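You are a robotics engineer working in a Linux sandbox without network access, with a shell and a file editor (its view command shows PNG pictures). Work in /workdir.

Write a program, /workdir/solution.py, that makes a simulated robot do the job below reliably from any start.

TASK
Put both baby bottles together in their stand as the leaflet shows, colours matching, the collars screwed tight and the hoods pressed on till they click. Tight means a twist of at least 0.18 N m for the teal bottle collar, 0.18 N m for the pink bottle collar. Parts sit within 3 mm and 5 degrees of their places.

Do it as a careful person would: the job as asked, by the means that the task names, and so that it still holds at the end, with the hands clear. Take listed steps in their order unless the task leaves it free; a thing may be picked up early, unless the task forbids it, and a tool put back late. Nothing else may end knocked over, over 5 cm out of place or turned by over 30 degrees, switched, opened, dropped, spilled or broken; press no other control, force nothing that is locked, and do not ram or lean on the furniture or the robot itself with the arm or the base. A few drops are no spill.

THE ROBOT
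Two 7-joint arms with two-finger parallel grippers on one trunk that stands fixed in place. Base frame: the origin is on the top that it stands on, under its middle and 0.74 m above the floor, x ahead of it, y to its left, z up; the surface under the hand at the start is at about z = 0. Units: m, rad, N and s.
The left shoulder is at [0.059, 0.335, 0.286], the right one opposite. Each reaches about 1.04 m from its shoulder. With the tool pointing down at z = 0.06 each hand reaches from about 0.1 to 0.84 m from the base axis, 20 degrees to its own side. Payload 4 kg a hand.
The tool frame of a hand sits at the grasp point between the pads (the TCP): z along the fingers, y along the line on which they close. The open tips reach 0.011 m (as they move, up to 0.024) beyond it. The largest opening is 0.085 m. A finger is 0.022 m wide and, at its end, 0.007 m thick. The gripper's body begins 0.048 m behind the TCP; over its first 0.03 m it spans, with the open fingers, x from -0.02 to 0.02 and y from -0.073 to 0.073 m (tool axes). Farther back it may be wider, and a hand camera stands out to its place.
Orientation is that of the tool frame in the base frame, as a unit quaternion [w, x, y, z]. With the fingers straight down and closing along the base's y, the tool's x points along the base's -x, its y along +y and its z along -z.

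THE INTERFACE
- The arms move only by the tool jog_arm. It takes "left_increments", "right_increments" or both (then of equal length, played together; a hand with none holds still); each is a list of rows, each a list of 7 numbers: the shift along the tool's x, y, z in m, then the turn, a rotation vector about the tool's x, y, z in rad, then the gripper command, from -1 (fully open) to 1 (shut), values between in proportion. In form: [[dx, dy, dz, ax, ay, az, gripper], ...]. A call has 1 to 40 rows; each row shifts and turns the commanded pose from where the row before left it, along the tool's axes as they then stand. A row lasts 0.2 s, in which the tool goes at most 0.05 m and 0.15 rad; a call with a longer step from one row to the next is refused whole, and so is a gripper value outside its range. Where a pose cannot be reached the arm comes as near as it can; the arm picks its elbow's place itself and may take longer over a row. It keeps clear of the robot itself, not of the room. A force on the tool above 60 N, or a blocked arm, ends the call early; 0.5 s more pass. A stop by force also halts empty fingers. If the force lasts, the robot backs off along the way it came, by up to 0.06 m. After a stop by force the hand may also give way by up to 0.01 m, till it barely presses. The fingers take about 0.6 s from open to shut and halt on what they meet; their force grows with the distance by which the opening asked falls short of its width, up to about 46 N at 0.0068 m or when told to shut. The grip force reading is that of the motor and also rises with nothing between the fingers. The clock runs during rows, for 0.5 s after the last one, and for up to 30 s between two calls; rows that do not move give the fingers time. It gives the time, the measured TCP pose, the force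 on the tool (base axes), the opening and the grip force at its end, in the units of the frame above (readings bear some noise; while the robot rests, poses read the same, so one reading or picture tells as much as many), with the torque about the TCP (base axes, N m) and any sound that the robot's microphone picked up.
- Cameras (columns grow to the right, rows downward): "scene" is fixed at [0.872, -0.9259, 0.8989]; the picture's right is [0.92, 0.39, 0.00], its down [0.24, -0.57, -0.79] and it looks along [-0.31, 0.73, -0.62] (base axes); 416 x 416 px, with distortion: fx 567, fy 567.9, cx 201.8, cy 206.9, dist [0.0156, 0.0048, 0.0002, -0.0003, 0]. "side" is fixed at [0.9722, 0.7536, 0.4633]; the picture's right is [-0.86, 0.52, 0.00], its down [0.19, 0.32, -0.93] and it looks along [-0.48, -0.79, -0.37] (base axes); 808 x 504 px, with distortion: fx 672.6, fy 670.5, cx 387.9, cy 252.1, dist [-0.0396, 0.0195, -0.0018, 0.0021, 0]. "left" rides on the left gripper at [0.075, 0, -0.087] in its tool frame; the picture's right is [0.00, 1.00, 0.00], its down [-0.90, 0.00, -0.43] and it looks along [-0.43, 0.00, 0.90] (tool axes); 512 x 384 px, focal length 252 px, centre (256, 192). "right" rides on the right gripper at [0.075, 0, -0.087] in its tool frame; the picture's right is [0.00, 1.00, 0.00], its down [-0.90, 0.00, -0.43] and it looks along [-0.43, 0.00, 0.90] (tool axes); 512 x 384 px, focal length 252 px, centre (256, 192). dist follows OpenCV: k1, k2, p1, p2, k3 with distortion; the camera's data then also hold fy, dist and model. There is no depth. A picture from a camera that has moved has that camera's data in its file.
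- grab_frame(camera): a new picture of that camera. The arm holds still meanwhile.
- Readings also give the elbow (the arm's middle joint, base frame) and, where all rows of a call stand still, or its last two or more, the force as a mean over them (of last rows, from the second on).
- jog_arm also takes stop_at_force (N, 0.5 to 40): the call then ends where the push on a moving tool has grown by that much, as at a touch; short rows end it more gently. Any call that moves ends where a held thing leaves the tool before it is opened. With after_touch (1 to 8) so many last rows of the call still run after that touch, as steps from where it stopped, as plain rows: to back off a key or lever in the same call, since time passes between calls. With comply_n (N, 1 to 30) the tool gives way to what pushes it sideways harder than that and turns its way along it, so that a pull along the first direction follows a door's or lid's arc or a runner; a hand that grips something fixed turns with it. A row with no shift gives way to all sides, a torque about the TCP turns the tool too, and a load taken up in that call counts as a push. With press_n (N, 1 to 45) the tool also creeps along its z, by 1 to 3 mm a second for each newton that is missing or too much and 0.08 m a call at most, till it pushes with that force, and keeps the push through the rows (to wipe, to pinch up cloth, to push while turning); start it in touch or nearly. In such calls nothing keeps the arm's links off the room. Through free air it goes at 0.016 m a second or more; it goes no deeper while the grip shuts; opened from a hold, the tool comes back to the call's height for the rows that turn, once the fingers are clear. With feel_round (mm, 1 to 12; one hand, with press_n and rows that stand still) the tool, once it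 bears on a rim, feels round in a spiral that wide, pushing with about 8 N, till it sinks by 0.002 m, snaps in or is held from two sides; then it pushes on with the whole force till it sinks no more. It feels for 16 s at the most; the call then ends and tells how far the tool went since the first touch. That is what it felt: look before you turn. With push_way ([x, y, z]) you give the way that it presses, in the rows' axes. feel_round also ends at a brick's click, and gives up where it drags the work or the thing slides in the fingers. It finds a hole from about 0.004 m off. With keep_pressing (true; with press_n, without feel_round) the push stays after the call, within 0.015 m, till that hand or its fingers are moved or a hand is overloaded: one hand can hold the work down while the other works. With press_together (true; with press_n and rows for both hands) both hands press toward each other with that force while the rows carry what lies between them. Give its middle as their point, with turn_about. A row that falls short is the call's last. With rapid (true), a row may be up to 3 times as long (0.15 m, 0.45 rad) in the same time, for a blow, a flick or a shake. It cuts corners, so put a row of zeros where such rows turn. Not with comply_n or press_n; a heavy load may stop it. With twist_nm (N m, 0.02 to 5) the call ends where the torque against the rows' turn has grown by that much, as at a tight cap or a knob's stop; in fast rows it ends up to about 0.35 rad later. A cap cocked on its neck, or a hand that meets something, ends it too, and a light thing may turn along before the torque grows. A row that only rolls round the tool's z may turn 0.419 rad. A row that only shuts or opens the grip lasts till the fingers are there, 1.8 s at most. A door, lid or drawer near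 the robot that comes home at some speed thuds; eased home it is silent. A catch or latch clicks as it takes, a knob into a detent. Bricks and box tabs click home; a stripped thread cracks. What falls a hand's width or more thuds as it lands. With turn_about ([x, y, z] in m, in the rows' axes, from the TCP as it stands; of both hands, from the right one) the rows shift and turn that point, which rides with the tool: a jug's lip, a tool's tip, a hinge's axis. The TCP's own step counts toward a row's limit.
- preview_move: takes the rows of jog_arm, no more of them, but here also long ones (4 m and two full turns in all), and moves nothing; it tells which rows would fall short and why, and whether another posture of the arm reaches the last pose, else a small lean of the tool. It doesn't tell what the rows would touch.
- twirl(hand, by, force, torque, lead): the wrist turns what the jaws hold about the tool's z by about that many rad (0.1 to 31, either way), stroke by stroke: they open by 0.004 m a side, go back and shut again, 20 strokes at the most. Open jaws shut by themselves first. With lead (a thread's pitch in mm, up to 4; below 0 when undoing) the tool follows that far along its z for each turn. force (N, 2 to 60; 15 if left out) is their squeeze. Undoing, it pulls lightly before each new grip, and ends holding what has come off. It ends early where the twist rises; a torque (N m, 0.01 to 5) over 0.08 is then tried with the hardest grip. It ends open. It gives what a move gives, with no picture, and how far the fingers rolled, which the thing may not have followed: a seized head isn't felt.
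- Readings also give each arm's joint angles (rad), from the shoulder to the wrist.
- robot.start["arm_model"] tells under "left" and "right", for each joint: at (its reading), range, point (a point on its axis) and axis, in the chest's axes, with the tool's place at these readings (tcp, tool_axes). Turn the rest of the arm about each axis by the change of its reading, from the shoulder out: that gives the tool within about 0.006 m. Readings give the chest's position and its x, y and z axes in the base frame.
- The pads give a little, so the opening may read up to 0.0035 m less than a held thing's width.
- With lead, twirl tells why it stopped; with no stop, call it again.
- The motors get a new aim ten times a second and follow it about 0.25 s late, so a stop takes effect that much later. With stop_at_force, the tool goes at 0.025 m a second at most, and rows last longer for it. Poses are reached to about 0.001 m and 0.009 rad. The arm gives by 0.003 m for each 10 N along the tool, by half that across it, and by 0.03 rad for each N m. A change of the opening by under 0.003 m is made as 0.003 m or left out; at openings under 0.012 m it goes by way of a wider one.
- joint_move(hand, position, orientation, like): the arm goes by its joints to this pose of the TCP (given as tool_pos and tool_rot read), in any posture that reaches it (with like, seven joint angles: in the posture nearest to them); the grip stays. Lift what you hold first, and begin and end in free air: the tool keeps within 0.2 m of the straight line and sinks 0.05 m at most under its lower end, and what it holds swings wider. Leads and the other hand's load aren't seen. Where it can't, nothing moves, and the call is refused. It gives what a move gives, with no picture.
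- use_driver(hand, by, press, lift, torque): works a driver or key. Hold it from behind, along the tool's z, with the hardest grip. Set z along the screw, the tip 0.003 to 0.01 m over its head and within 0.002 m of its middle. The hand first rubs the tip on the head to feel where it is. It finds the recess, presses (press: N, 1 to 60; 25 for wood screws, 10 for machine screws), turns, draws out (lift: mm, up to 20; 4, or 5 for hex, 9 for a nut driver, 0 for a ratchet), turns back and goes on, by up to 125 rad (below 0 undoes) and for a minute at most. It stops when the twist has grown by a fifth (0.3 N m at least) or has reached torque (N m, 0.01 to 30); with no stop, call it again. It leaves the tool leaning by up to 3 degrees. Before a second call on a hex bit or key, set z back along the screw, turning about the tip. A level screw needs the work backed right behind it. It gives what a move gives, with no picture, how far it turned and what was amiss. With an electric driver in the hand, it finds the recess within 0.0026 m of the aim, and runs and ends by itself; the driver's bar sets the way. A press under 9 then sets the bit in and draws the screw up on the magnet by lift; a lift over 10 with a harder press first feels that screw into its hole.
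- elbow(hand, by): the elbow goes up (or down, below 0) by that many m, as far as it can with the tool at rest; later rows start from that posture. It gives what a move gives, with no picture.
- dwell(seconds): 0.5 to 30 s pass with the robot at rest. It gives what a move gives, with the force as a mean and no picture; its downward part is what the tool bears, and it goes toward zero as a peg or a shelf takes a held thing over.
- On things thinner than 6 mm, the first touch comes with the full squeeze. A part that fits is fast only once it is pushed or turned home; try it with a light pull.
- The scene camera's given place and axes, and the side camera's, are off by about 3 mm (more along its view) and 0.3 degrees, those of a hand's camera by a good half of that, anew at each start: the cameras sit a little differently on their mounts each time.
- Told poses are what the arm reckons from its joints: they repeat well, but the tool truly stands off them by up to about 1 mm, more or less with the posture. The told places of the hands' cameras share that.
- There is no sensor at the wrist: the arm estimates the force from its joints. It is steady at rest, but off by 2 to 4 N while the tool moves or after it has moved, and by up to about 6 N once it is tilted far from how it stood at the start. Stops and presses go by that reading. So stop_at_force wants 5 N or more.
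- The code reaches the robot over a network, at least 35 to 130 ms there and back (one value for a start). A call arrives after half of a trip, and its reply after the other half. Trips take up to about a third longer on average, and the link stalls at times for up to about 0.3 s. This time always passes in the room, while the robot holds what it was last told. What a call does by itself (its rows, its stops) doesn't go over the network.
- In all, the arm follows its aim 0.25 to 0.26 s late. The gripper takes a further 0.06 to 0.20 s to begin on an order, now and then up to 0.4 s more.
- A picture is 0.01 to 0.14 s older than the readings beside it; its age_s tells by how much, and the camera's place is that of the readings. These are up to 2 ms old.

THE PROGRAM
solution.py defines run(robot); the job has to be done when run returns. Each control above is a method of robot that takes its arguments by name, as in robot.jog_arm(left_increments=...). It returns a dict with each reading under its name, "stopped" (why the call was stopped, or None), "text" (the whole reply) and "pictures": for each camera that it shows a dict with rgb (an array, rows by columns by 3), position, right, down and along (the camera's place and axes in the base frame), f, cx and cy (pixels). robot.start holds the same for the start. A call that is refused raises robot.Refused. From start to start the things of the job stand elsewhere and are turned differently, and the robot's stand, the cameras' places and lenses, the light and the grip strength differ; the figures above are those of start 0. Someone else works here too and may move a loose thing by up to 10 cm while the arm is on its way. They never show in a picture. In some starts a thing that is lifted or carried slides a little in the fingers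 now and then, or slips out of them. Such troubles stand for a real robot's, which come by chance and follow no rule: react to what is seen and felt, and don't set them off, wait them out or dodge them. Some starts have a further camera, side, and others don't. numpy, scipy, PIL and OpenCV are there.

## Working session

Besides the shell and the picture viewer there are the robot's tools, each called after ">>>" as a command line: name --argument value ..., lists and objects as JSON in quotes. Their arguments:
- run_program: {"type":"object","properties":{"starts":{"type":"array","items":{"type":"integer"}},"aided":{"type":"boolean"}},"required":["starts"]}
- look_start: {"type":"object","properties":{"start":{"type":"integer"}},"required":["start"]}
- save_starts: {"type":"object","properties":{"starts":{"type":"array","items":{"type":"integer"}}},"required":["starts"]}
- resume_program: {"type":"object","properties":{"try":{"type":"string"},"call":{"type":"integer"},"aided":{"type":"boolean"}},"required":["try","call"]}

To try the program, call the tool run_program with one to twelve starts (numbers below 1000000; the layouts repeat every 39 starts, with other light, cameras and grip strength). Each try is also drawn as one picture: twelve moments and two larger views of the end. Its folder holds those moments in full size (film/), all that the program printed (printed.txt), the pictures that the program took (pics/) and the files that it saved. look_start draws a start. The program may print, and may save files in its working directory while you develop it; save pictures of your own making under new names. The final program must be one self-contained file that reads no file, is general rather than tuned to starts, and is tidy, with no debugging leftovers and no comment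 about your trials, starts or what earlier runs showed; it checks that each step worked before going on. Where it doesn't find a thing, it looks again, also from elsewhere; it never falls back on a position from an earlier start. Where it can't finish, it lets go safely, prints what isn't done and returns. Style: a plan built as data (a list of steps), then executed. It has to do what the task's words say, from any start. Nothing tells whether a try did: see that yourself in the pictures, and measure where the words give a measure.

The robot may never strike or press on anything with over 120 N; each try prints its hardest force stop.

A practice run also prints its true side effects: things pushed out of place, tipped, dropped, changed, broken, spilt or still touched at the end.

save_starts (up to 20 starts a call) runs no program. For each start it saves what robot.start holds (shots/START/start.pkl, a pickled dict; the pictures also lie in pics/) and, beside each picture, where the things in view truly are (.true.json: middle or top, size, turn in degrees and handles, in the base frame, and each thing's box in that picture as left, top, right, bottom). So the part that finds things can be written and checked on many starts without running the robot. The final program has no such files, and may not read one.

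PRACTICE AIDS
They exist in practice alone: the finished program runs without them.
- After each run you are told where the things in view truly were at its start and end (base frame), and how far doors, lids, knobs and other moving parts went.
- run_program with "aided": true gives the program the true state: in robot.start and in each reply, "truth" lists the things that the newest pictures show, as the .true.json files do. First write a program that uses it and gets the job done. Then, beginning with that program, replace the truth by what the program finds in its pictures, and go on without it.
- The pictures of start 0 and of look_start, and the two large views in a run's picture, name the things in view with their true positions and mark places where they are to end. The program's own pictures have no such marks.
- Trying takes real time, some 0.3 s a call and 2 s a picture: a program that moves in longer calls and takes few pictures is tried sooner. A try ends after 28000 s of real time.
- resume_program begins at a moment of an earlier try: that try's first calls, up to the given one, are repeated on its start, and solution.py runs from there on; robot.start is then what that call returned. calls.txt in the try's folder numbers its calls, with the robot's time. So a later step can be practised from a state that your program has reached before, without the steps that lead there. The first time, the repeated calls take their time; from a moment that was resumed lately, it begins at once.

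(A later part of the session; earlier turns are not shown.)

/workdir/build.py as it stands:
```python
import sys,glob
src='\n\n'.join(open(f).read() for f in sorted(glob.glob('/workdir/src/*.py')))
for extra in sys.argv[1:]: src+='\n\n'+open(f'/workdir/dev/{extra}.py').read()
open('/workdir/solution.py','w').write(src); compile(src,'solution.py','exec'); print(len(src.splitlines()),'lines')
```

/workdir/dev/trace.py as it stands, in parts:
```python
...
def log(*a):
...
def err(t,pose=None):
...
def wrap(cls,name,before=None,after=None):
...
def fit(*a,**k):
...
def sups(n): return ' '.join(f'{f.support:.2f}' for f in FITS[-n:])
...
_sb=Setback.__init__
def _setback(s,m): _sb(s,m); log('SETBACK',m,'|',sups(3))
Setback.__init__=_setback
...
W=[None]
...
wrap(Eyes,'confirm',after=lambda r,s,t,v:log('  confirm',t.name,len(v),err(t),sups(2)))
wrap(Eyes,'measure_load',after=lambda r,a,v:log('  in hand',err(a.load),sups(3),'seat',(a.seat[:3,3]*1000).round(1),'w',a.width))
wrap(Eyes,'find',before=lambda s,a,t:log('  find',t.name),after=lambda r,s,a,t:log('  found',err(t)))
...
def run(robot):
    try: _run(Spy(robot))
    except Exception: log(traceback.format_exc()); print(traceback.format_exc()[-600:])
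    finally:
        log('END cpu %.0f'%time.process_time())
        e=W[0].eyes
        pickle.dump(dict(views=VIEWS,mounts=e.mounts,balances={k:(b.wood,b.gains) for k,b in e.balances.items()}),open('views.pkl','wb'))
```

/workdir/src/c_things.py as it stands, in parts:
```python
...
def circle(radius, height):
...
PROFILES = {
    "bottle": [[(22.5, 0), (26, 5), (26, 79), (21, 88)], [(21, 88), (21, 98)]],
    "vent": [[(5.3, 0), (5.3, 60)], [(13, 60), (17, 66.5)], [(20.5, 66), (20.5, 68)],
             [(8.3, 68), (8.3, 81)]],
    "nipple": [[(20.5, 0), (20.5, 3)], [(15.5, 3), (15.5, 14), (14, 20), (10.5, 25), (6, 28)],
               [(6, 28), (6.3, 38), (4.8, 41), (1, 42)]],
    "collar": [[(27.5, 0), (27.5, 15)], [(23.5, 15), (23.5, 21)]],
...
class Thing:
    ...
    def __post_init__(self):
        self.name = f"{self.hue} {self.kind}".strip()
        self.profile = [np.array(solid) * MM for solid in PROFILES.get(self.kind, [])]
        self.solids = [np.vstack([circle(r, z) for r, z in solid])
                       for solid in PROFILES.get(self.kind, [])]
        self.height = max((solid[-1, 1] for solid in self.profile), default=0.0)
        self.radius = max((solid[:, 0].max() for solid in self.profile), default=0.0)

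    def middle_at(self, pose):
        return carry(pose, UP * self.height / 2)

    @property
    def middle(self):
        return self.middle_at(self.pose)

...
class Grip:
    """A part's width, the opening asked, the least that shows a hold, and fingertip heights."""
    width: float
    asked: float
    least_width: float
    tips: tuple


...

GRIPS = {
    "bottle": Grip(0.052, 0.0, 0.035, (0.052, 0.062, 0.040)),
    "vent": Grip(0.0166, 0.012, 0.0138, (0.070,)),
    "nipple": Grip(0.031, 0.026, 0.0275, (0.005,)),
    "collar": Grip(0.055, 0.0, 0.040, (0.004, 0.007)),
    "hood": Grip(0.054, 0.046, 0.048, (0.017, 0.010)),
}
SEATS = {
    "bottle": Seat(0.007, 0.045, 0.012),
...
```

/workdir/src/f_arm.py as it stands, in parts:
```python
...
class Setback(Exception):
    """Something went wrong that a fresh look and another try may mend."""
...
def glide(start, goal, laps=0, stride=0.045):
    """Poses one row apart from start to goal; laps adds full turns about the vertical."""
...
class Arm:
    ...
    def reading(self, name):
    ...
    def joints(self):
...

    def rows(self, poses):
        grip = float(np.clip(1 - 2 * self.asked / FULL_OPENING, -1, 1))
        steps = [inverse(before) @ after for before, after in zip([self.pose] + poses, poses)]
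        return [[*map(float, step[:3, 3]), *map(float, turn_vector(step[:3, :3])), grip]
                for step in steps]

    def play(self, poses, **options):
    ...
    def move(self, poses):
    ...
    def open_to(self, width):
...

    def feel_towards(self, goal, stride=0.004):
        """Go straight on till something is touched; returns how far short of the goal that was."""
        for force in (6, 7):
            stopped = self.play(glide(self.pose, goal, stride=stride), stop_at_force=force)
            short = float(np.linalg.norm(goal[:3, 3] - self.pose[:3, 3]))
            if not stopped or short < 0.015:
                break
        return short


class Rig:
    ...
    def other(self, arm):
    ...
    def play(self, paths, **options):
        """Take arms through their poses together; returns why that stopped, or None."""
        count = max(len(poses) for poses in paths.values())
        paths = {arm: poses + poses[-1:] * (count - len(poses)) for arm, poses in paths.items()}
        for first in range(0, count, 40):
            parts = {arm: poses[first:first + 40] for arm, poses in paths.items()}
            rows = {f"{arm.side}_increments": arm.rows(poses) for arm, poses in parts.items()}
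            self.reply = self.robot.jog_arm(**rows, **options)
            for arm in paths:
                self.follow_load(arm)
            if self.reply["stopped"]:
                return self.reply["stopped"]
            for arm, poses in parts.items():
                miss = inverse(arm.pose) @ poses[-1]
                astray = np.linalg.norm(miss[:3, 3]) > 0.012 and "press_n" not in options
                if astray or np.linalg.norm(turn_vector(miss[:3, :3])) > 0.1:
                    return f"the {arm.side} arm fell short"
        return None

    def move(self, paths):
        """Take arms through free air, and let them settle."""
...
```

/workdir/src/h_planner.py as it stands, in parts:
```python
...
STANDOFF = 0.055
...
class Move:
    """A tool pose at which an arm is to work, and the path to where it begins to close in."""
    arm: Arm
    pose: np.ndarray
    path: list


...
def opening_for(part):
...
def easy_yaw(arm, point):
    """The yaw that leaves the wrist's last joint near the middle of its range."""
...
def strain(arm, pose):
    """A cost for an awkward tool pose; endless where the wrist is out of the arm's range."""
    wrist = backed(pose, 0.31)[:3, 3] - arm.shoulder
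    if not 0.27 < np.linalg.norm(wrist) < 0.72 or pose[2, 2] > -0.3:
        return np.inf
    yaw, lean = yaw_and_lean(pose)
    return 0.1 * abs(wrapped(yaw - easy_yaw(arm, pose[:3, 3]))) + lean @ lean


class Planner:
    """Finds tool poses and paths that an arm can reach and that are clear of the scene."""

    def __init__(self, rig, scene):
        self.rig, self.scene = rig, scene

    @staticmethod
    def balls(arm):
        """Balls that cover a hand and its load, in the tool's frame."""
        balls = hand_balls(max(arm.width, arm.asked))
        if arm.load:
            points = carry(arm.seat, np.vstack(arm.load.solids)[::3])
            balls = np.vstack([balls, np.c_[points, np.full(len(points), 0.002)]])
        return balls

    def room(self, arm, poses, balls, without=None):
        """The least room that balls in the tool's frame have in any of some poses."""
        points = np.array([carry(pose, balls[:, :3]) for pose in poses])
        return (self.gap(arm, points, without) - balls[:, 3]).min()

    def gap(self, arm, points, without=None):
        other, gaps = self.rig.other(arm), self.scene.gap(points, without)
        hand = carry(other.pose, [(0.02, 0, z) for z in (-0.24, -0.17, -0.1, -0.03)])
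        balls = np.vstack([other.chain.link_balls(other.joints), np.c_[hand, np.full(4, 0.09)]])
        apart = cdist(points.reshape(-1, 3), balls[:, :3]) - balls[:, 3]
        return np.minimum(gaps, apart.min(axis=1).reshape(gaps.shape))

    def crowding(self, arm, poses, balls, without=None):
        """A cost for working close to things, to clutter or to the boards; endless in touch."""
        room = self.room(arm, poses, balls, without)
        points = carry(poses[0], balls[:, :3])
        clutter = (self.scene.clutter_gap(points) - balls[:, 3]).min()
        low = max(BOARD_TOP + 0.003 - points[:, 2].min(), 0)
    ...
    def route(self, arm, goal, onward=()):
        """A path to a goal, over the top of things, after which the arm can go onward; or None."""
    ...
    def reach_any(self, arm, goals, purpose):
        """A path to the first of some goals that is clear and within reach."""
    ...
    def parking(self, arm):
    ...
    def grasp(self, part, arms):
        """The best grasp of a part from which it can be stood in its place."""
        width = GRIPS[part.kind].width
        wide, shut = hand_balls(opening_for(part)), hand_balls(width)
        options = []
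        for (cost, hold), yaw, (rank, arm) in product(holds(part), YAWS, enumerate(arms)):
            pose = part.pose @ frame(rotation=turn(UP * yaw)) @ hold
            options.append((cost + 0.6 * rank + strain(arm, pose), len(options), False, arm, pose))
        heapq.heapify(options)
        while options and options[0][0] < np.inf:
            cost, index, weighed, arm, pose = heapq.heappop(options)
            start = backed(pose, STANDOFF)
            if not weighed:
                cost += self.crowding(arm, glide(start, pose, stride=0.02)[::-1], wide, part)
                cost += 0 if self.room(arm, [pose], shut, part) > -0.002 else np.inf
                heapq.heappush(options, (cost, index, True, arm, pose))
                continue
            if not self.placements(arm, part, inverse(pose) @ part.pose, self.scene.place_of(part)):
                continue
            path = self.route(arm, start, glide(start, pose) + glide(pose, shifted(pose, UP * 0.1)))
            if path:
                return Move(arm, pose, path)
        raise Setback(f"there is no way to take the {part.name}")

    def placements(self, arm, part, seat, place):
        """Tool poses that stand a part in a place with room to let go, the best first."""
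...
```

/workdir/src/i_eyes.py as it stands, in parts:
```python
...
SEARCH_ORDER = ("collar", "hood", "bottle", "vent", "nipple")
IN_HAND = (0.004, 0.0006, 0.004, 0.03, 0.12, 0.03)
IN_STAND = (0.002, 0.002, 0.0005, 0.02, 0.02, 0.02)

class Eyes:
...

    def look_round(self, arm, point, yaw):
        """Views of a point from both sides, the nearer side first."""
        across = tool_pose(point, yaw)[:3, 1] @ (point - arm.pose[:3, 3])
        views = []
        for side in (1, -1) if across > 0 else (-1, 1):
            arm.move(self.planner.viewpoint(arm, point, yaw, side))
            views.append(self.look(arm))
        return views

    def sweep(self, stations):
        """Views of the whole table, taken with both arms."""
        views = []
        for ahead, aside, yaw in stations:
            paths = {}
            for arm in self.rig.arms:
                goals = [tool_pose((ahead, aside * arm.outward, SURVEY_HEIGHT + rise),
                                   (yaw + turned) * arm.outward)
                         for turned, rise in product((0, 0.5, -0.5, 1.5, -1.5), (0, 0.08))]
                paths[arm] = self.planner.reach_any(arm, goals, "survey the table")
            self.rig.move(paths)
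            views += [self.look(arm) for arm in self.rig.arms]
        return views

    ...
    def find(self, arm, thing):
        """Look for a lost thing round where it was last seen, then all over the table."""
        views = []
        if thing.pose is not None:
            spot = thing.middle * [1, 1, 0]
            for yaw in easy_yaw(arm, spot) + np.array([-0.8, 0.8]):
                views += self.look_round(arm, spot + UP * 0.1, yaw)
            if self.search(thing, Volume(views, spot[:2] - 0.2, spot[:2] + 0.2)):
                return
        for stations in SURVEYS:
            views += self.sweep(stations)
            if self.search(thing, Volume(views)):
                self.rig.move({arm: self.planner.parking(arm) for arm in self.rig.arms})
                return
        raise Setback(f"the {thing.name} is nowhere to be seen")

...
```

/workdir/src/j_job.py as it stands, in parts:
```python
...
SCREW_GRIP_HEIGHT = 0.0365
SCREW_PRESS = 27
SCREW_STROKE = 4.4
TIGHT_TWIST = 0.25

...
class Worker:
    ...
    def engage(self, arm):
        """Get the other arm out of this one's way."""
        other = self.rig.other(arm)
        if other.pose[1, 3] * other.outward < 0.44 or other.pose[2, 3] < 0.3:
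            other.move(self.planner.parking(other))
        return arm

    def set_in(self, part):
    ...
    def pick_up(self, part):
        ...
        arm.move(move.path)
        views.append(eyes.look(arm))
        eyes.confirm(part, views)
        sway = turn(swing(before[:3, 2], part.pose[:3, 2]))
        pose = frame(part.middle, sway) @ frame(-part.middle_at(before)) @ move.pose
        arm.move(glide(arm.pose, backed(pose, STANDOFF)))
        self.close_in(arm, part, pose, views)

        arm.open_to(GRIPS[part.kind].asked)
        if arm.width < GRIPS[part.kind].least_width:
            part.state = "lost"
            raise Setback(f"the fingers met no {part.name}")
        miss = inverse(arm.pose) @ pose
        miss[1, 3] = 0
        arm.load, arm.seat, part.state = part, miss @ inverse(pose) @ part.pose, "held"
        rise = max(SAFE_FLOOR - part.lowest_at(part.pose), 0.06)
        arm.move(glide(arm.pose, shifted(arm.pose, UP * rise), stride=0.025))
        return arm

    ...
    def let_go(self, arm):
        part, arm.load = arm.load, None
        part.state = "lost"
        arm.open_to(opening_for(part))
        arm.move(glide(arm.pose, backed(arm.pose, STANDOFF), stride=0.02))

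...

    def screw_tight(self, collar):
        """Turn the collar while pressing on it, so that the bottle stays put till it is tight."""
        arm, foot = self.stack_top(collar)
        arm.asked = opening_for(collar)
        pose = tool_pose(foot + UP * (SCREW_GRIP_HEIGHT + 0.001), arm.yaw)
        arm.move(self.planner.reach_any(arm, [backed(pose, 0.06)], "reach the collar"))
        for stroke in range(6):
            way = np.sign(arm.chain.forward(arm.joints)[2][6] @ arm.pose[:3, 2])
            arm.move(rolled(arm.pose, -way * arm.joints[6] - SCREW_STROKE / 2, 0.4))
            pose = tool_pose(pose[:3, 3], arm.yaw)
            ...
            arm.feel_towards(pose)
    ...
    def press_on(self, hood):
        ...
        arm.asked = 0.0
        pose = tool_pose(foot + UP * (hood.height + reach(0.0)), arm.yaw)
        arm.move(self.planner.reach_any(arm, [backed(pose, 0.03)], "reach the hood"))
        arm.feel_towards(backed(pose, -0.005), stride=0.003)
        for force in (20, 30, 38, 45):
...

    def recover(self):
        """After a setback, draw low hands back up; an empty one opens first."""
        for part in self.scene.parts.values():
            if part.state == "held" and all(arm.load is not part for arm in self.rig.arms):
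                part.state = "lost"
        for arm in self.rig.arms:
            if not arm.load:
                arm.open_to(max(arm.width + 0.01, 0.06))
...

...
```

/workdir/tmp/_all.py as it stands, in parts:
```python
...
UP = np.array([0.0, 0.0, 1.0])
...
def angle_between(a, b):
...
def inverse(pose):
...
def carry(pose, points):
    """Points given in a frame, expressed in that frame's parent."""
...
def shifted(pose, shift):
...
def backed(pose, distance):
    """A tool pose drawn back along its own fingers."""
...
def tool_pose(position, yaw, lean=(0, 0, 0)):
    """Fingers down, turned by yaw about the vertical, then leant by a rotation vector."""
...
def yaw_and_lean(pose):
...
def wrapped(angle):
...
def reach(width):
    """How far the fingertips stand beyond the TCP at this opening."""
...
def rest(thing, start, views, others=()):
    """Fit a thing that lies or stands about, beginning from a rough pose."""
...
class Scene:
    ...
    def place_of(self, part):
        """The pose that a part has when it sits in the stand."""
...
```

View /workdir/tmp/a.png

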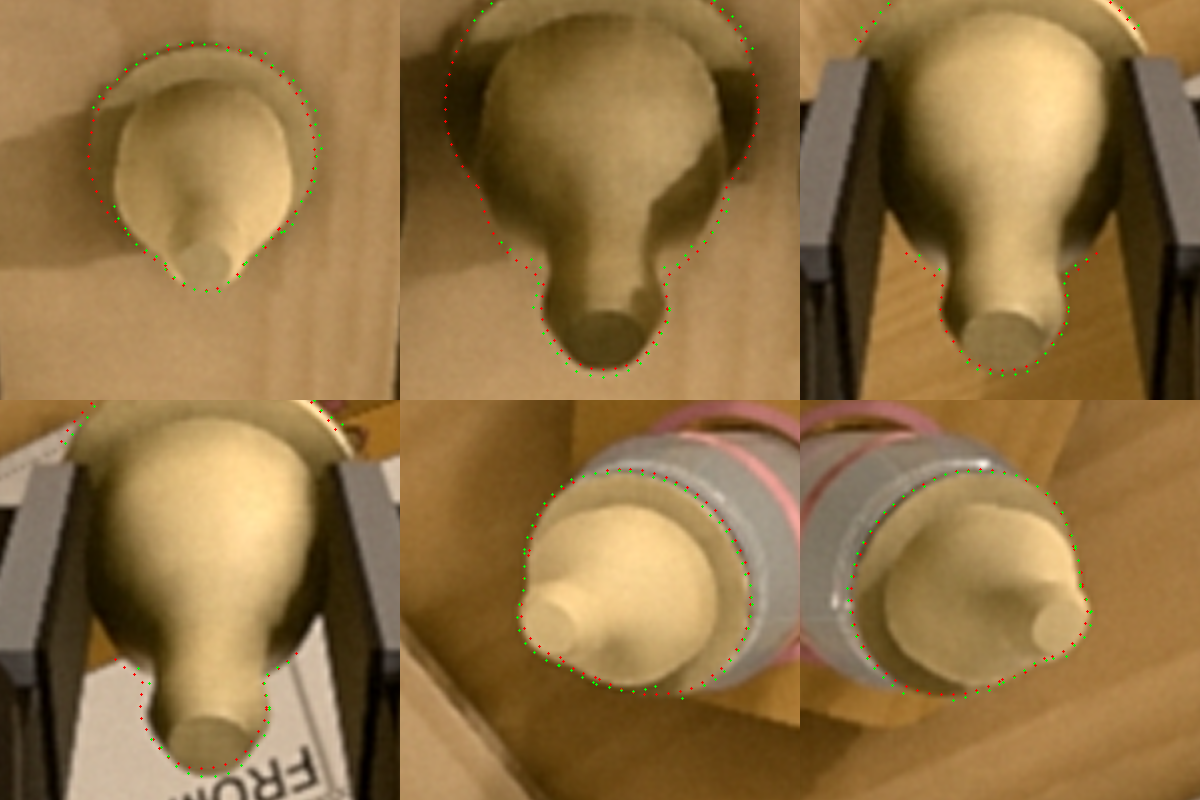

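```bash
cd /workdir && python3 - <<'E'
def sub(p,a,b,n=1):
    s=open(p).read(); assert a in s,(p,a); open(p,'w').write(s.replace(a,b) if n==0 else s.replace(a,b,n))
p='src/c_things.py'
sub(p,'''[(15.5, 3), (15.5, 14), (14, 20), (10.5, 25), (6, 28)],
               [(6, 28), (6.3, 38), (4.8, 41), (1, 42)]]''','''[(15.5, 3), (15.5, 12), (14, 18.5), (10.5, 23.5), (6, 27)],
               [(5, 27), (6.2, 37), (5.3, 40), (3.7, 42)]]''')
sub(p,'''        self.solids = [np.vstack([circle(r, z) for r, z in solid])
                       for solid in PROFILES.get(self.kind, [])]
        self.height''','''        self.height''')
sub(p,'''default=0.0)

    def middle_at''','''default=0.0)
        self.squash(1.0)

    def squash(self, factor):
        """Narrow it along its own y, as the pads do to a soft part."""
        self.solids = [np.vstack([circle(r, z) for r, z in solid]) * [1, factor, 1]
                       for solid in PROFILES.get(self.kind, [])]

    def middle_at''')
sub(p,'''    """A part's width, the opening asked, the least that shows a hold, and fingertip heights."""
    width: float
    asked: float
    least_width: float
    tips: tuple''','''    """A part's width, the openings to ask till it is held, and heights for the fingertips."""
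    width: float
    openings: tuple
    tips: tuple''')
s=open(p).read(); i=s.index('GRIPS = {'); j=s.index('SEATS = {')
s=s[:i]+'''GRIPS = {
    "bottle": Grip(0.052, (0.0,), (0.052, 0.062, 0.040)),
    "vent": Grip(0.018, (0.0125, 0.009), (0.070,)),
    "nipple": Grip(0.032, (0.0255, 0.021, 0.017), (0.005,)),
    "collar": Grip(0.055, (0.0,), (0.004, 0.007)),
    "hood": Grip(0.054, (0.046, 0.040), (0.017, 0.010)),
}
'''+s[j:]
open(p,'w').write(s)

p='src/f_arm.py'
sub(p,'''    def rows(self, poses):''','''    def is_gripping(self, force=1.0):
        return self.width > 0.011 and self.reading("grasp_force") > force

    def rows(self, poses):''')
sub(p,'''    def feel_towards''','''    def raise_elbow(self):
        """Undo the elbow's drift to one side, with the tool at rest."""
        if abs(self.joints[2]) > 0.5:
            self.rig.reply = self.rig.robot.elbow(hand=self.side, by=0.3)

    def unload(self):
        """Stop counting on the part in the fingers; it has to be looked for."""
        part, self.load = self.load, None
        part.state = "lost"
        part.squash(1.0)
        return part

    def follow_load(self):
        if self.load:
            self.load.pose = self.pose @ self.seat
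            if not self.is_gripping():
                raise Setback(f"the {self.unload().name} slipped out of the fingers")

    def feel_towards''')
sub(p,"self.follow_load(arm)","arm.follow_load()")
s=open(p).read(); s=s[:s.index('\n    @staticmethod\n    def follow_load')]; open(p,'w').write(s)

p='src/h_planner.py'
sub(p,'''    """A tool pose at which an arm is to work, and the path to where it begins to close in."""
    arm: Arm
    pose: np.ndarray
    path: list''','''    """Where an arm is to work, how the part sits in the tool there, and the path to near it."""
    arm: Arm
    pose: np.ndarray
    seat: np.ndarray
    path: list''')
sub(p,'''    yaw, lean = yaw_and_lean(pose)
    return 0.1 * abs(wrapped(yaw - easy_yaw(arm, pose[:3, 3]))) + lean @ lean''','''    yaw, lean = yaw_and_lean(pose)
    nearby = np.linalg.norm((arm.pose - pose)[:2, 3]) < 0.16
    turns = np.abs(wrapped(yaw - np.array([easy_yaw(arm, pose[:3, 3]), arm.yaw])))
    return turns @ [0.1, 0.15 * nearby] + lean @ lean''')
sub(p,'''            options.append((cost + 0.6 * rank + strain(arm, pose), len(options), False, arm, pose))
''','''            cost += 0.6 * rank + strain(arm, pose)
            options.append((cost, len(options), False, Move(arm, pose, inverse(hold), [])))
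''')
sub(p,'''            cost, index, weighed, arm, pose = heapq.heappop(options)
            start = backed(pose, STANDOFF)''','''            cost, index, weighed, move = heapq.heappop(options)
            arm, pose, start = move.arm, move.pose, backed(move.pose, STANDOFF)''')
sub(p,'''                heapq.heappush(options, (cost, index, True, arm, pose))
                continue
            if not self.placements(arm, part, inverse(pose) @ part.pose, self.scene.place_of(part)):
                continue
            path = self.route(arm, start, glide(start, pose) + glide(pose, shifted(pose, UP * 0.1)))
            if path:
                return Move(arm, pose, path)
''','''                heapq.heappush(options, (cost, index, True, move))
                continue
            onward = glide(start, pose) + glide(pose, shifted(pose, UP * 0.1))
            move.path = self.route(arm, start, onward)
            if move.path and self.placements(arm, part, move.seat, self.scene.place_of(part)):
                return move
''')
sub(p,"return Move(arm, pose, path)","return Move(arm, pose, arm.seat, path)")

p='src/i_eyes.py'
s=open(p).read(); i=s.index('    @staticmethod\n    def measure_load'); j=s.index('    def look_round')
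s=s[:i]+'''    @staticmethod
    def measure_load(arm, view):
        """Notice whether a held part gives to the pads, and whether it has slid between them."""
        part, tool, axes = arm.load, arm.pose, arm.pose[:3, :3]

        def as_held(factor):
            part.squash(factor)
            return fit(part, part.pose, [view], HELD_FAST, spans=(4, 3, 3), axes=axes).support

        unmoved = as_held(max((1.0, min(arm.width / GRIPS[part.kind].width, 1.0)), key=as_held))
        starts = [shifted(part.pose, axes @ slide) for slide in SLIDES]
        best = max((fit(part, start, [view], HELD_LOOSELY, axes=axes) for start in starts),
                   key=lambda found: found.support)
        ends = np.array([UP * 0.0, UP * part.height])
        moved = np.linalg.norm(carry(best.pose, ends) - carry(part.pose, ends), axis=1).max()
        if moved > 0.003 and best.support > max(unmoved + 0.1, 0.35):
            part.pose, arm.seat = best.pose, inverse(tool) @ best.pose

'''+s[j:]
s=s.replace('''IN_HAND = (0.004, 0.0006, 0.004, 0.03, 0.12, 0.03)
''','''HELD_FAST = (0.0003, 0.0003, 0.0003, 0.005, 0.005, 0.005)
HELD_LOOSELY = (0.004, 0.0006, 0.004, 0.03, 0.12, 0.01)
SLIDES = ((0, 0, 0), (0, 0, 0.007), (0, 0, 0.014), (0.006, 0, 0.003), (-0.006, 0, 0.003))
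''')
s=s.replace('''                self.rig.move({arm: self.planner.parking(arm) for arm in self.rig.arms})
''','')
open(p,'w').write(s)

p='src/j_job.py'
sub(p,"SCREW_PRESS = 27","SCREW_PRESS = 32")
sub(p,"TIGHT_TWIST = 0.25","TIGHT_TWIST = 0.22")
sub(p,'''            other.move(self.planner.parking(other))
''','''            other.move(self.planner.parking(other))
            other.raise_elbow()
''')
s=open(p).read(); i=s.index('        arm.open_to(GRIPS[part.kind].asked)'); j=s.index('        rise = max(')
s=s[:i]+'''        for opening in GRIPS[part.kind].openings:
            if not arm.is_gripping(2.0):
                arm.open_to(opening)
        if not arm.is_gripping():
            part.state = "lost"
            raise Setback(f"the fingers met no {part.name}")
        miss = inverse(arm.pose) @ pose
        miss[1, 3] = 0
        arm.load, arm.seat, part.state = part, miss @ move.seat, "held"
'''+s[j:]
s=s.replace('''        part, arm.load = arm.load, None
        part.state = "lost"
        arm.open_to(opening_for(part))''','''        arm.open_to(opening_for(arm.unload()))''')
s=s.replace('''        for part in self.scene.parts.values():
            if part.state == "held" and all(arm.load is not part for arm in self.rig.arms):
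                part.state = "lost"
        for arm in self.rig.arms:
''','''        for arm in self.rig.arms:
            with suppress(Setback):
                arm.play([arm.pose])
''')
s=s.replace('''        pose = tool_pose(foot + UP * (SCREW_GRIP_HEIGHT + 0.001), arm.yaw)
        arm.move(self.planner.reach_any(arm, [backed(pose, 0.06)], "reach the collar"))
''','''        pose = self.hover_over(arm, foot + UP * (SCREW_GRIP_HEIGHT + 0.001), 0.06)
''')
s=s.replace('''        pose = tool_pose(foot + UP * (hood.height + reach(0.0)), arm.yaw)
        arm.move(self.planner.reach_any(arm, [backed(pose, 0.03)], "reach the hood"))
''','''        pose = self.hover_over(arm, foot + UP * (hood.height + reach(0.0)), 0.03)
''')
s=s.replace('''    def screw_tight(''','''    def hover_over(self, arm, point, height):
        """Bring the upright tool over a point; returns its pose at that point."""
        goals = [tool_pose(point + UP * height, arm.yaw + yaw) for yaw in (0, 1, -1, 2, -2, np.pi)]
        arm.move(self.planner.reach_any(arm, goals, "reach over the stand"))
        return tool_pose(point, arm.yaw)

    def screw_tight(''')
open(p,'w').write(s)

p='dev/trace.py'
sub(p,'''wrap(Eyes,'measure_load',after=lambda r,a,v:log('  in hand',err(a.load),sups(3),'seat',(a.seat[:3,3]*1000).round(1),'w',a.width))''',
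'''OLD=[None]
wrap(Eyes,'measure_load',before=lambda a,v:OLD.__setitem__(0,a.seat),after=lambda r,a,v:log('  in hand',err(a.load),sups(8),'w',a.width,'gf',a.reading('grasp_force'),*([] if OLD[0] is a.seat else ['SLID',((a.seat-OLD[0])[:3,3]*1000).round(1),'%.0f deg'%np.degrees(angle_between(a.seat[:3,2],OLD[0][:3,2]))])))
wrap(Arm,'raise_elbow',after=lambda r,s:log('  elbow',s.side,s.joints.round(1)))''')
sub(p,"'|',sups(3))","'|',sups(3),[(a.width,float(a.reading('grasp_force'))) for a in RIG[0].arms])")
sub(p,'''        log('END cpu''','''        for t in W[0].scene.parts.values(): log('FINAL',t.name,t.state)
        log('END cpu''')
E
cat > dev/ed.py <<'E'
def sub(p,a,b):
    p='/workdir/'+p; s=open(p).read(); assert s.count(a)==1,(p,s.count(a),a); open(p,'w').write(s.replace(a,b))
def between(p,a,b,new):
    p='/workdir/'+p; s=open(p).read(); i=s.index(a); j=s.index(b,i) if b else len(s); open(p,'w').write(s[:i]+new+s[j:])
E
python3 build.py trace
```

```text
1723 lines
```

>>> run_program --starts '[1,4,9,11]' --aided true

```text
start 1: the program ran to its end; ended at 649 s after 402 calls; force stops 0; side effects: none; picture: runs/017_start1/film.png
truly, at the start (base frame, m): bottle stand middle [0.477, -0.068, 0.015], turned -23.0 degrees; teal baby bottle middle [0.417, -0.197, 0.058], turned 177.0 degrees; bottle vent middle [0.421, -0.326, 0.063], turned 88.0 degrees; bottle nipple middle [0.632, -0.385, 0.027], turned 23.0 degrees; pink baby bottle middle [0.523, 0.189, 0.058], turned -165.0 degrees; bottle vent middle [0.459, 0.252, 0.063], turned 94.0 degrees; bottle nipple middle [0.424, 0.157, 0.03], turned 138.0 degrees; teal bottle collar middle [0.518, -0.234, 0.02], turned 88.0 degrees; teal bottle hood middle [0.548, -0.363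, 0.034], turned -85.0 degrees; pink bottle collar middle [0.603, 0.314, 0.019], turned -175.0 degrees; pink bottle hood middle [0.636, 0.21, 0.034], turned 157.0 degrees; left bottle parts board middle [0.507, -0.279, 0.041], turned 88.0 degrees; baby bottle leaflet middle [0.211, 0.063, 0.133], turned 94.0 degrees; right bottle parts board middle [0.547, 0.207, 0.041], turned 94.0 degrees
truly, at the end (base frame, m): bottle stand middle [0.48, -0.067, 0.015], turned -24.0 degrees; teal baby bottle middle [0.43, -0.044, 0.056], turned -25.0 degrees; bottle vent middle [0.43, -0.044, 0.079], turned -55.0 degrees; bottle nipple middle [0.43, -0.044, 0.128], turned -101.0 degrees; pink baby bottle middle [0.53, -0.09, 0.056], turned 159.0 degrees; bottle vent middle [0.53, -0.09, 0.08], turned 53.0 degrees; bottle nipple middle [0.531, -0.09, 0.128], turned 157.0 degrees; teal bottle collar middle [0.43, -0.044, 0.104], turned 86.0 degrees; teal bottle hood middle [0.43, -0.044, 0.133], turned -15.0 degrees; pink bottle collar middle [0.53, -0.09, 0.108], turned -27.0 degrees; pink bottle hood middle [0.636, 0.21, 0.034], turned 157.0 degrees; orange t-shirt middle [0.333, 0.492, 0.033], its own corners (two of the hem, then the upper outer ends) [[0.388, 0.523, 0.006], [0.377, 0.457, 0.006], [0.352, 0.408, 0.008], [0.305, 0.516, 0.005]], the middle of its top edge [0.333, 0.43, 0.031], 21% lying open; small laundry bin middle [0.345, 0.485, 0.038], turned 90.0 degrees; left bottle parts board middle [0.507, -0.279, 0.041], turned 88.0 degrees; right bottle parts board middle [0.547, 0.207, 0.041], turned 94.0 degrees
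setback: the left arm fell short
setback: the fingers missed the pink collar
setback: the fingers missed the pink collar
setback: the fingers missed the pink collar
setback: the fingers missed the pink collar
setback: the fingers missed the pink collar
setback: the fingers missed the pink collar
not done: screw tight the pink collar; set in the pink hood; press on the pink hood

start 4: the program ran to its end; ended at 605 s after 406 calls; force stops 0; side effects: none; picture: runs/017_start4/film.png
truly, at the start (base frame, m): bottle stand middle [0.462, -0.126, 0.015], turned 80.0 degrees; teal baby bottle middle [0.51, -0.431, 0.058], turned -172.0 degrees; bottle vent middle [0.444, -0.428, 0.063], turned 95.0 degrees; bottle nipple middle [0.617, -0.477, 0.026], turned 103.0 degrees; pink baby bottle middle [0.339, 0.066, 0.044], turned 27.0 degrees; bottle vent middle [0.444, 0.179, 0.063], turned 91.0 degrees; bottle nipple middle [0.537, 0.209, 0.03], turned -132.0 degrees; teal bottle collar middle [0.576, -0.283, 0.02], turned -31.0 degrees; teal bottle hood middle [0.396, -0.343, 0.034], turned 163.0 degrees; pink bottle collar middle [0.557, 0.036, 0.02], turned 80.0 degrees; pink bottle hood middle [0.652, 0.239, 0.03], turned 82.0 degrees; right bottle parts board middle [0.53, 0.131, 0.041], turned 91.0 degrees; baby bottle leaflet middle [0.218, -0.036, 0.133], turned 92.0 degrees; left bottle parts board middle [0.524, -0.37, 0.041], turned 95.0 degrees; small laundry bin middle [0.345, 0.385, 0.038], turned 90.0 degrees; orange t-shirt middle [0.333, 0.392, 0.033], its own corners (two of the hem, then the upper outer ends) [[0.388, 0.423, 0.006], [0.377, 0.357, 0.006], [0.352, 0.308, 0.008], [0.305, 0.416, 0.005]], the middle of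 its top edge [0.333, 0.33, 0.031], 21% lying open
truly, at the end (base frame, m): bottle stand middle [0.464, -0.126, 0.015], turned 80.0 degrees; teal baby bottle middle [0.454, -0.179, 0.056], turned 8.0 degrees; bottle vent middle [0.455, -0.179, 0.079], turned -115.0 degrees; bottle nipple middle [0.455, -0.179, 0.128], turned 135.0 degrees; pink baby bottle middle [0.475, -0.071, 0.056], turned 97.0 degrees; bottle vent middle [0.475, -0.072, 0.08], turned 68.0 degrees; bottle nipple middle [0.475, -0.072, 0.128], turned -169.0 degrees; teal bottle collar middle [0.454, -0.179, 0.104], turned -89.0 degrees; teal bottle hood middle [0.454, -0.179, 0.133], turned -172.0 degrees; pink bottle collar middle [0.475, -0.071, 0.108], turned -174.0 degrees; pink bottle hood middle [0.652, 0.239, 0.03], turned 82.0 degrees; orange t-shirt middle [0.333, 0.392, 0.033], its own corners (two of the hem, then the upper outer ends) [[0.388, 0.423, 0.006], [0.377, 0.357, 0.006], [0.352, 0.308, 0.008], [0.305, 0.416, 0.005]], the middle of its top edge [0.333, 0.33, 0.031], 21% lying open; small laundry bin middle [0.345, 0.385, 0.038], turned 90.0 degrees; left bottle parts board middle [0.524, -0.371, 0.041], turned 95.0 degrees
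setback: the left arm fell short
setback: the fingers missed the pink collar
setback: the fingers missed the pink collar
setback: the fingers missed the pink collar
setback: the fingers missed the pink collar
setback: the fingers missed the pink collar
setback: the fingers missed the pink collar
not done: screw tight the pink collar; set in the pink hood; press on the pink hood

start 9: the program ran to its end; ended at 449 s after 289 calls; force stops 0; side effects: none; picture: runs/017_start9/film.png
truly, at the start (base frame, m): bottle stand middle [0.516, 0.01, 0.015], turned 168.0 degrees; teal baby bottle middle [0.417, -0.176, 0.058], turned -16.0 degrees; bottle vent middle [0.435, -0.312, 0.063], turned 91.0 degrees; bottle nipple middle [0.584, -0.356, 0.03], turned -10.0 degrees; pink baby bottle middle [0.351, 0.066, 0.026], turned -26.0 degrees; bottle vent middle [0.42, 0.277, 0.063], turned 91.0 degrees; bottle nipple middle [0.5, 0.319, 0.03], turned 67.0 degrees; teal bottle collar middle [0.592, -0.173, 0.02], turned 116.0 degrees; teal bottle hood middle [0.524, -0.285, 0.034], turned 114.0 degrees; pink bottle collar middle [0.645, 0.145, 0.016], turned 8.0 degrees; pink bottle hood middle [0.634, 0.294, 0.034], turned -165.0 degrees; right bottle parts board middle [0.506, 0.228, 0.041], turned 91.0 degrees; left bottle parts board middle [0.519, -0.26, 0.041], turned 91.0 degrees; baby bottle leaflet middle [0.218, -0.008, 0.133], turned 96.0 degrees; small laundry bin middle [0.345, 0.485, 0.038], turned 90.0 degrees; orange t-shirt middle [0.333, 0.492, 0.033], its own corners (two of the hem, then the upper outer ends) [[0.388, 0.523, 0.006], [0.377, 0.457, 0.006], [0.352, 0.408, 0.008], [0.305, 0.516, 0.005]], the middle of its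 top edge [0.333, 0.43, 0.031], 21% lying open
truly, at the end (base frame, m): bottle stand middle [0.516, 0.01, 0.015], turned 168.0 degrees; teal baby bottle middle [0.571, 0.0, 0.056], turned -8.0 degrees; bottle vent middle [0.571, 0.0, 0.08], turned 118.0 degrees; bottle nipple middle [0.571, 0.0, 0.128], turned 16.0 degrees; pink baby bottle middle [0.351, 0.066, 0.026], turned -26.0 degrees; bottle vent middle [0.42, 0.277, 0.063], turned 91.0 degrees; bottle nipple middle [0.5, 0.319, 0.03], turned 67.0 degrees; teal bottle collar middle [0.571, 0.0, 0.105], turned -30.0 degrees; teal bottle hood middle [0.524, -0.285, 0.034], turned 114.0 degrees; pink bottle collar middle [0.645, 0.145, 0.016], turned 8.0 degrees; pink bottle hood middle [0.634, 0.294, 0.034], turned -165.0 degrees; orange t-shirt middle [0.333, 0.492, 0.033], its own corners (two of the hem, then the upper outer ends) [[0.388, 0.523, 0.006], [0.377, 0.457, 0.006], [0.352, 0.408, 0.008], [0.305, 0.516, 0.005]], the middle of its top edge [0.333, 0.43, 0.031], 21% lying open; small laundry bin middle [0.345, 0.485, 0.038], turned 90.0 degrees; left bottle parts board middle [0.519, -0.26, 0.041], turned 91.0 degrees; right bottle parts board middle [0.506, 0.228, 0.041], turned 91.0 degrees
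setback: there is no way to take the pink bottle
setback: there is no way to take the pink bottle
setback: there is no way to take the pink bottle
setback: there is no way to take the pink bottle
setback: there is no way to take the pink bottle
setback: there is no way to take the pink bottle
setback: there is no way to take the pink bottle
setback: the teal bottle doesn't go in
setback: the teal collar doesn't go in
setback: the right arm fell short
setback: the fingers missed the teal collar
setback: the fingers missed the teal collar
setback: the fingers missed the teal collar
setback: the fingers missed the teal collar
setback: the fingers missed the teal collar
setback: the fingers missed the teal collar
not done: set in the pink bottle; set in the pink vent; set in the pink nipple; set in the pink collar; screw tight the pink collar; screw tight the teal collar; set in the pink hood; press on the pink hood; set in the teal hood; press on the teal hood

start 11: the program ran to its end; ended at 649 s after 425 calls; force stops 0; side effects: none; picture: runs/017_start11/film.png
truly, at the start (base frame, m): bottle stand middle [0.519, -0.004, 0.015], turned -153.0 degrees; teal baby bottle middle [0.31, -0.019, 0.058], turned 53.0 degrees; bottle vent middle [0.208, -0.096, 0.063], turned 39.0 degrees; bottle nipple middle [0.21, -0.194, 0.028], turned -100.0 degrees; pink baby bottle middle [0.672, 0.256, 0.058], turned 5.0 degrees; bottle vent middle [0.625, 0.311, 0.063], turned 45.0 degrees; bottle nipple middle [0.665, 0.124, 0.03], turned -113.0 degrees; teal bottle collar middle [0.41, -0.163, 0.02], turned 48.0 degrees; teal bottle hood middle [0.358, -0.249, 0.034], turned -44.0 degrees; pink bottle collar middle [0.625, 0.177, 0.02], turned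 45.0 degrees; pink bottle hood middle [0.817, 0.194, 0.03], turned -89.0 degrees; baby bottle leaflet middle [0.318, 0.295, 0.133], turned 45.0 degrees; left bottle parts board middle [0.3, -0.131, 0.041], turned 39.0 degrees; right bottle parts board middle [0.649, 0.216, 0.041], turned 45.0 degrees
truly, at the end (base frame, m): bottle stand middle [0.519, -0.003, 0.015], turned -152.0 degrees; teal baby bottle middle [0.568, 0.022, 0.056], turned 46.0 degrees; bottle vent middle [0.568, 0.021, 0.08], turned 12.0 degrees; bottle nipple middle [0.568, 0.022, 0.128], turned -3.0 degrees; pink baby bottle middle [0.471, -0.028, 0.056], turned -23.0 degrees; bottle vent middle [0.472, -0.029, 0.08], turned 0.0 degrees; bottle nipple middle [0.665, 0.124, 0.03], turned -113.0 degrees; teal bottle collar middle [0.568, 0.022, 0.108], turned 167.0 degrees; teal bottle hood middle [0.358, -0.249, 0.034], turned -44.0 degrees; pink bottle collar middle [0.625, 0.177, 0.02], turned 45.0 degrees; pink bottle hood middle [0.817, 0.194, 0.03], turned -89.0 degrees; baby bottle leaflet middle [0.318, 0.295, 0.133], turned 45.0 degrees
setback: the pink nipple isn't where it was
setback: the pink nipple isn't where it was
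setback: the pink nipple isn't where it was
setback: the pink nipple isn't where it was
setback: the pink nipple isn't where it was
setback: the pink nipple isn't where it was
setback: the pink nipple isn't where it was
setback: the right arm fell short
setback: the fingers missed the teal collar
setback: the fingers missed the teal collar
setback: the fingers missed the teal collar
setback: the fingers missed the teal collar
setback: the fingers missed the teal collar
setback: the fingers missed the teal collar
not done: set in the pink nipple; set in the pink collar; screw tight the pink collar; screw tight the teal collar; set in the pink hood; press on the pink hood; set in the teal hood; press on the teal hood
```

```bash
cd /workdir; for s in 1 9; do echo == $s; grep -B22 -A14 "fell short" runs/017_start$s/log.txt | cut -c1-180; done
```

```text
== 1
 254.0 #177   confirm pink collar 2 err -0.0 0.0 0.4 tilt 18/19 0.93 0.93
 254.0 #177   grasp left yaw 100 lean 42 rows 9 slant 24
 257.6 #179   confirm pink collar 3 err 0.0 0.1 0.6 tilt 18/19 0.95 0.98
 261.6 #181   feel short 0.8 F [-1.9  1.8 -1.2]
 261.6 #182   confirm pink collar 4 err 0.1 -0.0 0.8 tilt 18/19 0.93 0.88
 265.2 #184   place left yaw 135 lean 24 rows 13
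 268.5 #186   in hand err 0.4 0.0 0.5 tilt 24/23 0.68 0.67 0.68 0.73 0.72 0.38 0.71 0.76 w 0.0547 gf 51.4
 270.6 #188   in hand err 0.3 -0.4 1.0 tilt 24/23 0.66 0.66 0.66 0.75 0.74 0.40 0.65 0.77 w 0.0547 gf 50.2
 270.6 #188   confirm stand 2 err 1.2 -0.3 0.0 tilt 0/0 0.99 0.98
 270.6 #188   stack [-2.   0.2  0. ] 0.82 err 0.8 0.4 0.0 tilt 0/0
 270.6 #188   place left yaw 135 lean 24 rows 6
 272.9 #190   in hand err -0.1 -0.6 0.3 tilt 0/1 0.61 0.61 0.61 0.67 0.68 0.26 0.49 0.68 w 0.0547 gf 50.6
 278.9 #192   feel short 3.7 F [-1.7 -0.5  5.4] foot z 100.6
 285.5 #198   seat True 0.93 fit err 0.4 0.2 0.9 tilt 3/0 off [-0.4 -1.   0.3]
 285.5 #198 SCREW_TIGHT pink collar seated [array([ 0.7,  0.8,  0.2,  1.1, -0.1,  1.3,  0.3]), array([-0.3,  0.1,  0.1,  1.7, -0. ,  1.4,  0. ])]
 289.1 #202   confirm stand 2 err 0.9 -0.6 0.0 tilt 0/0 0.98 0.98
 289.1 #202   stack [-0.4 -0.5 -0. ] 0.65 err 0.1 0.3 0.5 tilt 0/0
 296.3 #206   feel short 0.8 F [-0.3 -0.9  0.8]
 300.6 #208   press 32 z 135.0 F [-7.3  3.6 30.9] T [0.23 0.07 0.17] w 0.0464 j7 -0.87 
 303.2 #209   press 32 z 134.2 F [-7.3  5.5 31.2] T [0.28 0.12 0.17] w 0.0464 j7 0.11 
 305.7 #210   press 32 z 133.3 F [-5.7  4.  31. ] T [0.19 0.59 0.06] w 0.0464 j7 1.09 
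 308.3 #211   press 32 z 132.4 F [-6.5  4.1 32.9] T [0.64 0.26 0.22] w 0.0464 j7 2.05 
 316.0 #214 SETBACK the left arm fell short | 0.98 0.98 0.65 [(0.0752, 0.1), (0.0524, 0.1)]
 320.8 #219 SCREW_TIGHT pink collar seated [array([ 1.1,  1. ,  1.1,  0.9, -0.8,  1.6, -1.8]), array([-0.3,  0.1,  0.1,  1.7, -0. ,  1.4,  0. ])]
 330.7 #223   confirm stand 2 err 0.7 -0.4 0.0 tilt 0/0 0.98 0.98
 330.7 #223   stack [ 0.4 -0.3 -0. ] 0.57 err 0.7 -0.3 2.5 tilt 0/0
 340.6 #227   feel short 0.4 F [ 0.7 -0.7  1.2]
 342.0 #228 SETBACK the fingers missed the pink collar | 0.98 0.98 0.57 [(0.0289, 50.6), (0.0623, 0.0)]
 347.6 #233 SCREW_TIGHT pink collar seated [array([ 1.1,  1. ,  1.1,  0.8, -0.8,  1.7, -1.9]), array([-0.3,  0.1,  0.1,  1.7, -0. ,  1.4,  0. ])]
 357.5 #237   confirm stand 2 err 0.6 -0.4 0.0 tilt 0/0 0.98 0.98
 357.5 #237   stack [ 0.5 -0.6 -0. ] 0.54 err 0.7 -0.7 2.5 tilt 0/0
 367.3 #241   feel short 0.8 F [0.8 0.2 0.7]
 369.0 #242 SETBACK the fingers missed the pink collar | 0.98 0.98 0.54 [(0.0289, 50.5), (0.0726, 0.0)]
 375.1 #247 SCREW_TIGHT pink collar seated [array([ 1.1,  1. ,  1. ,  0.8, -0.8,  1.7, -1.9]), array([-0.3,  0.1,  0.1,  1.7, -0. ,  1.4,  0. ])]
 391.2 #251   confirm stand 2 err 0.6 -0.4 0.0 tilt 0/0 0.98 0.98
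 391.2 #251   stack [ 0.4 -0.7 -0. ] 0.57 err 0.6 -0.7 2.5 tilt 0/0
 396.8 #255   feel short 0.4 F [ 0.4 -0.7  1.5]
== 9
 223.2 #158   place right yaw -150 lean 0 rows 4
 224.9 #160   in hand err -1.1 -0.8 0.4 tilt 0/1 0.48 0.56 0.56 0.67 0.55 0.55 0.52 0.67 w 0.0542 gf 39.6
 227.2 #162   in hand err -1.4 -0.3 -0.2 tilt 0/1 0.42 0.44 0.44 0.59 0.58 0.55 0.53 0.65 w 0.0542 gf 38.8
 227.2 #162   confirm stand 2 err -1.2 1.1 0.0 tilt 0/0 0.97 0.97
 227.2 #162   stack [0.2 1.3 0. ] 0.66 err -1.3 0.5 0.0 tilt 0/0
 227.2 #162   place right yaw -150 lean 0 rows 5
 229.3 #164   in hand err -1.6 -0.0 0.1 tilt 0/0 0.45 0.56 0.56 0.67 0.56 0.54 0.52 0.67 w 0.0542 gf 39.4
 235.5 #166   feel short 8.6 F [-0.1  0.3  1.1] foot z 105.6
 241.9 #172   seat True 0.91 fit err -1.0 0.6 -0.2 tilt 3/0 off [ 0.5  0.4 -0.7]
 241.9 #172 SCREW_TIGHT teal collar seated [array([-0.3,  0.1,  0. ,  1.7, -0. ,  1.4,  0. ]), array([ 0.4,  0.7, -0.1,  1.2,  0. ,  1.2,  0.1])]
 245.7 #176   confirm stand 2 err -1.2 1.2 0.0 tilt 0/0 0.97 0.98
 245.7 #176   stack [ 0.5  1.  -0. ] 0.64 err -1.0 1.2 0.6 tilt 0/0
 252.9 #180   feel short 1.1 F [1.7 0.  1.9]
 257.3 #182   press 32 z 135.4 F [-4.3 -4.9 32.1] T [-0.4   0.07  0.08] w 0.0469 j7 0.72 
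 259.9 #183   press 32 z 134.7 F [-1.9 -6.  31.6] T [-0.23  0.24  0.17] w 0.0469 j7 -0.27 
 262.5 #184   press 32 z 133.9 F [-5.7 -6.1 30.4] T [-0.69  0.23  0.21] w 0.0469 j7 -1.23 
 265.1 #185   press 32 z 133.0 F [-6.3 -6.8 32.3] T [-0.33  0.6   0.11] w 0.0469 j7 -2.18 
 274.5 #190   feel short 0.4 F [0.5 1.  3.3]
 278.9 #192   press 32 z 132.0 F [-4.6 -3.8 31.3] T [-0.35  0.42  0.12] w 0.0479 j7 0.65 
 281.5 #193   press 32 z 131.8 F [-4.1 -5.2 32.8] T [-0.27  0.25  0.15] w 0.0479 j7 -0.34 
 284.1 #194   press 32 z 130.9 F [-4.1 -4.5 29.8] T [-0.7   0.45  0.2 ] w 0.0479 j7 -1.31 
 286.7 #195   press 32 z 130.2 F [-8.2 -6.8 30.7] T [-0.2   0.48  0.09] w 0.0479 j7 -2.26 
 293.9 #198 SETBACK the right arm fell short | 0.97 0.98 0.64 [(0.0851, 0.1), (0.0756, 0.1)]
 299.3 #203 SCREW_TIGHT teal collar seated [array([-0.3,  0.1,  0. ,  1.7, -0. ,  1.4,  0. ]), array([ 0.2,  1. , -1.2,  0.9,  0.9,  1.6,  1.8])]
 304.3 #207   confirm stand 2 err -0.2 1.3 0.0 tilt 0/0 0.99 0.99
 304.3 #207   stack [ 0.1  0.7 -0. ] 0.39 err -1.5 1.1 5.5 tilt 0/0
 310.3 #211   feel short 1.1 F [ 0.3 -0.2  1.4]
 312.4 #212 SETBACK the fingers missed the teal collar | 0.99 0.99 0.39 [(0.0851, 0.1), (0.0297, 41.1)]
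 317.6 #217 SCREW_TIGHT teal collar seated [array([-0.3,  0.1,  0. ,  1.7, -0. ,  1.4,  0. ]), array([ 0.2,  1. , -1.2,  0.9,  1. ,  1.7,  2.2])]
 322.6 #221   confirm stand 2 err -0.4 1.0 0.0 tilt 0/0 0.99 0.99
 322.6 #221   stack [ 0.3  1.1 -0. ] 0.38 err -1.3 1.2 5.7 tilt 0/0
 328.6 #225   feel short 1.0 F [-0.3  1.4  1.1]
 330.1 #226 SETBACK the fingers missed the teal collar | 0.99 0.99 0.38 [(0.0851, 0.2), (0.0297, 41.9)]
 335.9 #231 SCREW_TIGHT teal collar seated [array([-0.3,  0.1,  0. ,  1.7, -0. ,  1.4,  0. ]), array([ 0.2,  1. , -1.2,  0.9,  0.9,  1.7,  2.2])]
 352.4 #235   confirm stand 2 err -0.7 1.5 0.0 tilt 0/0 0.98 0.99
 352.4 #235   stack [ 0.1  1.3 -0. ] 0.40 err -1.8 0.9 5.6 tilt 0/0
 358.1 #239   feel short 0.8 F [0.5 0.1 1.4]
```

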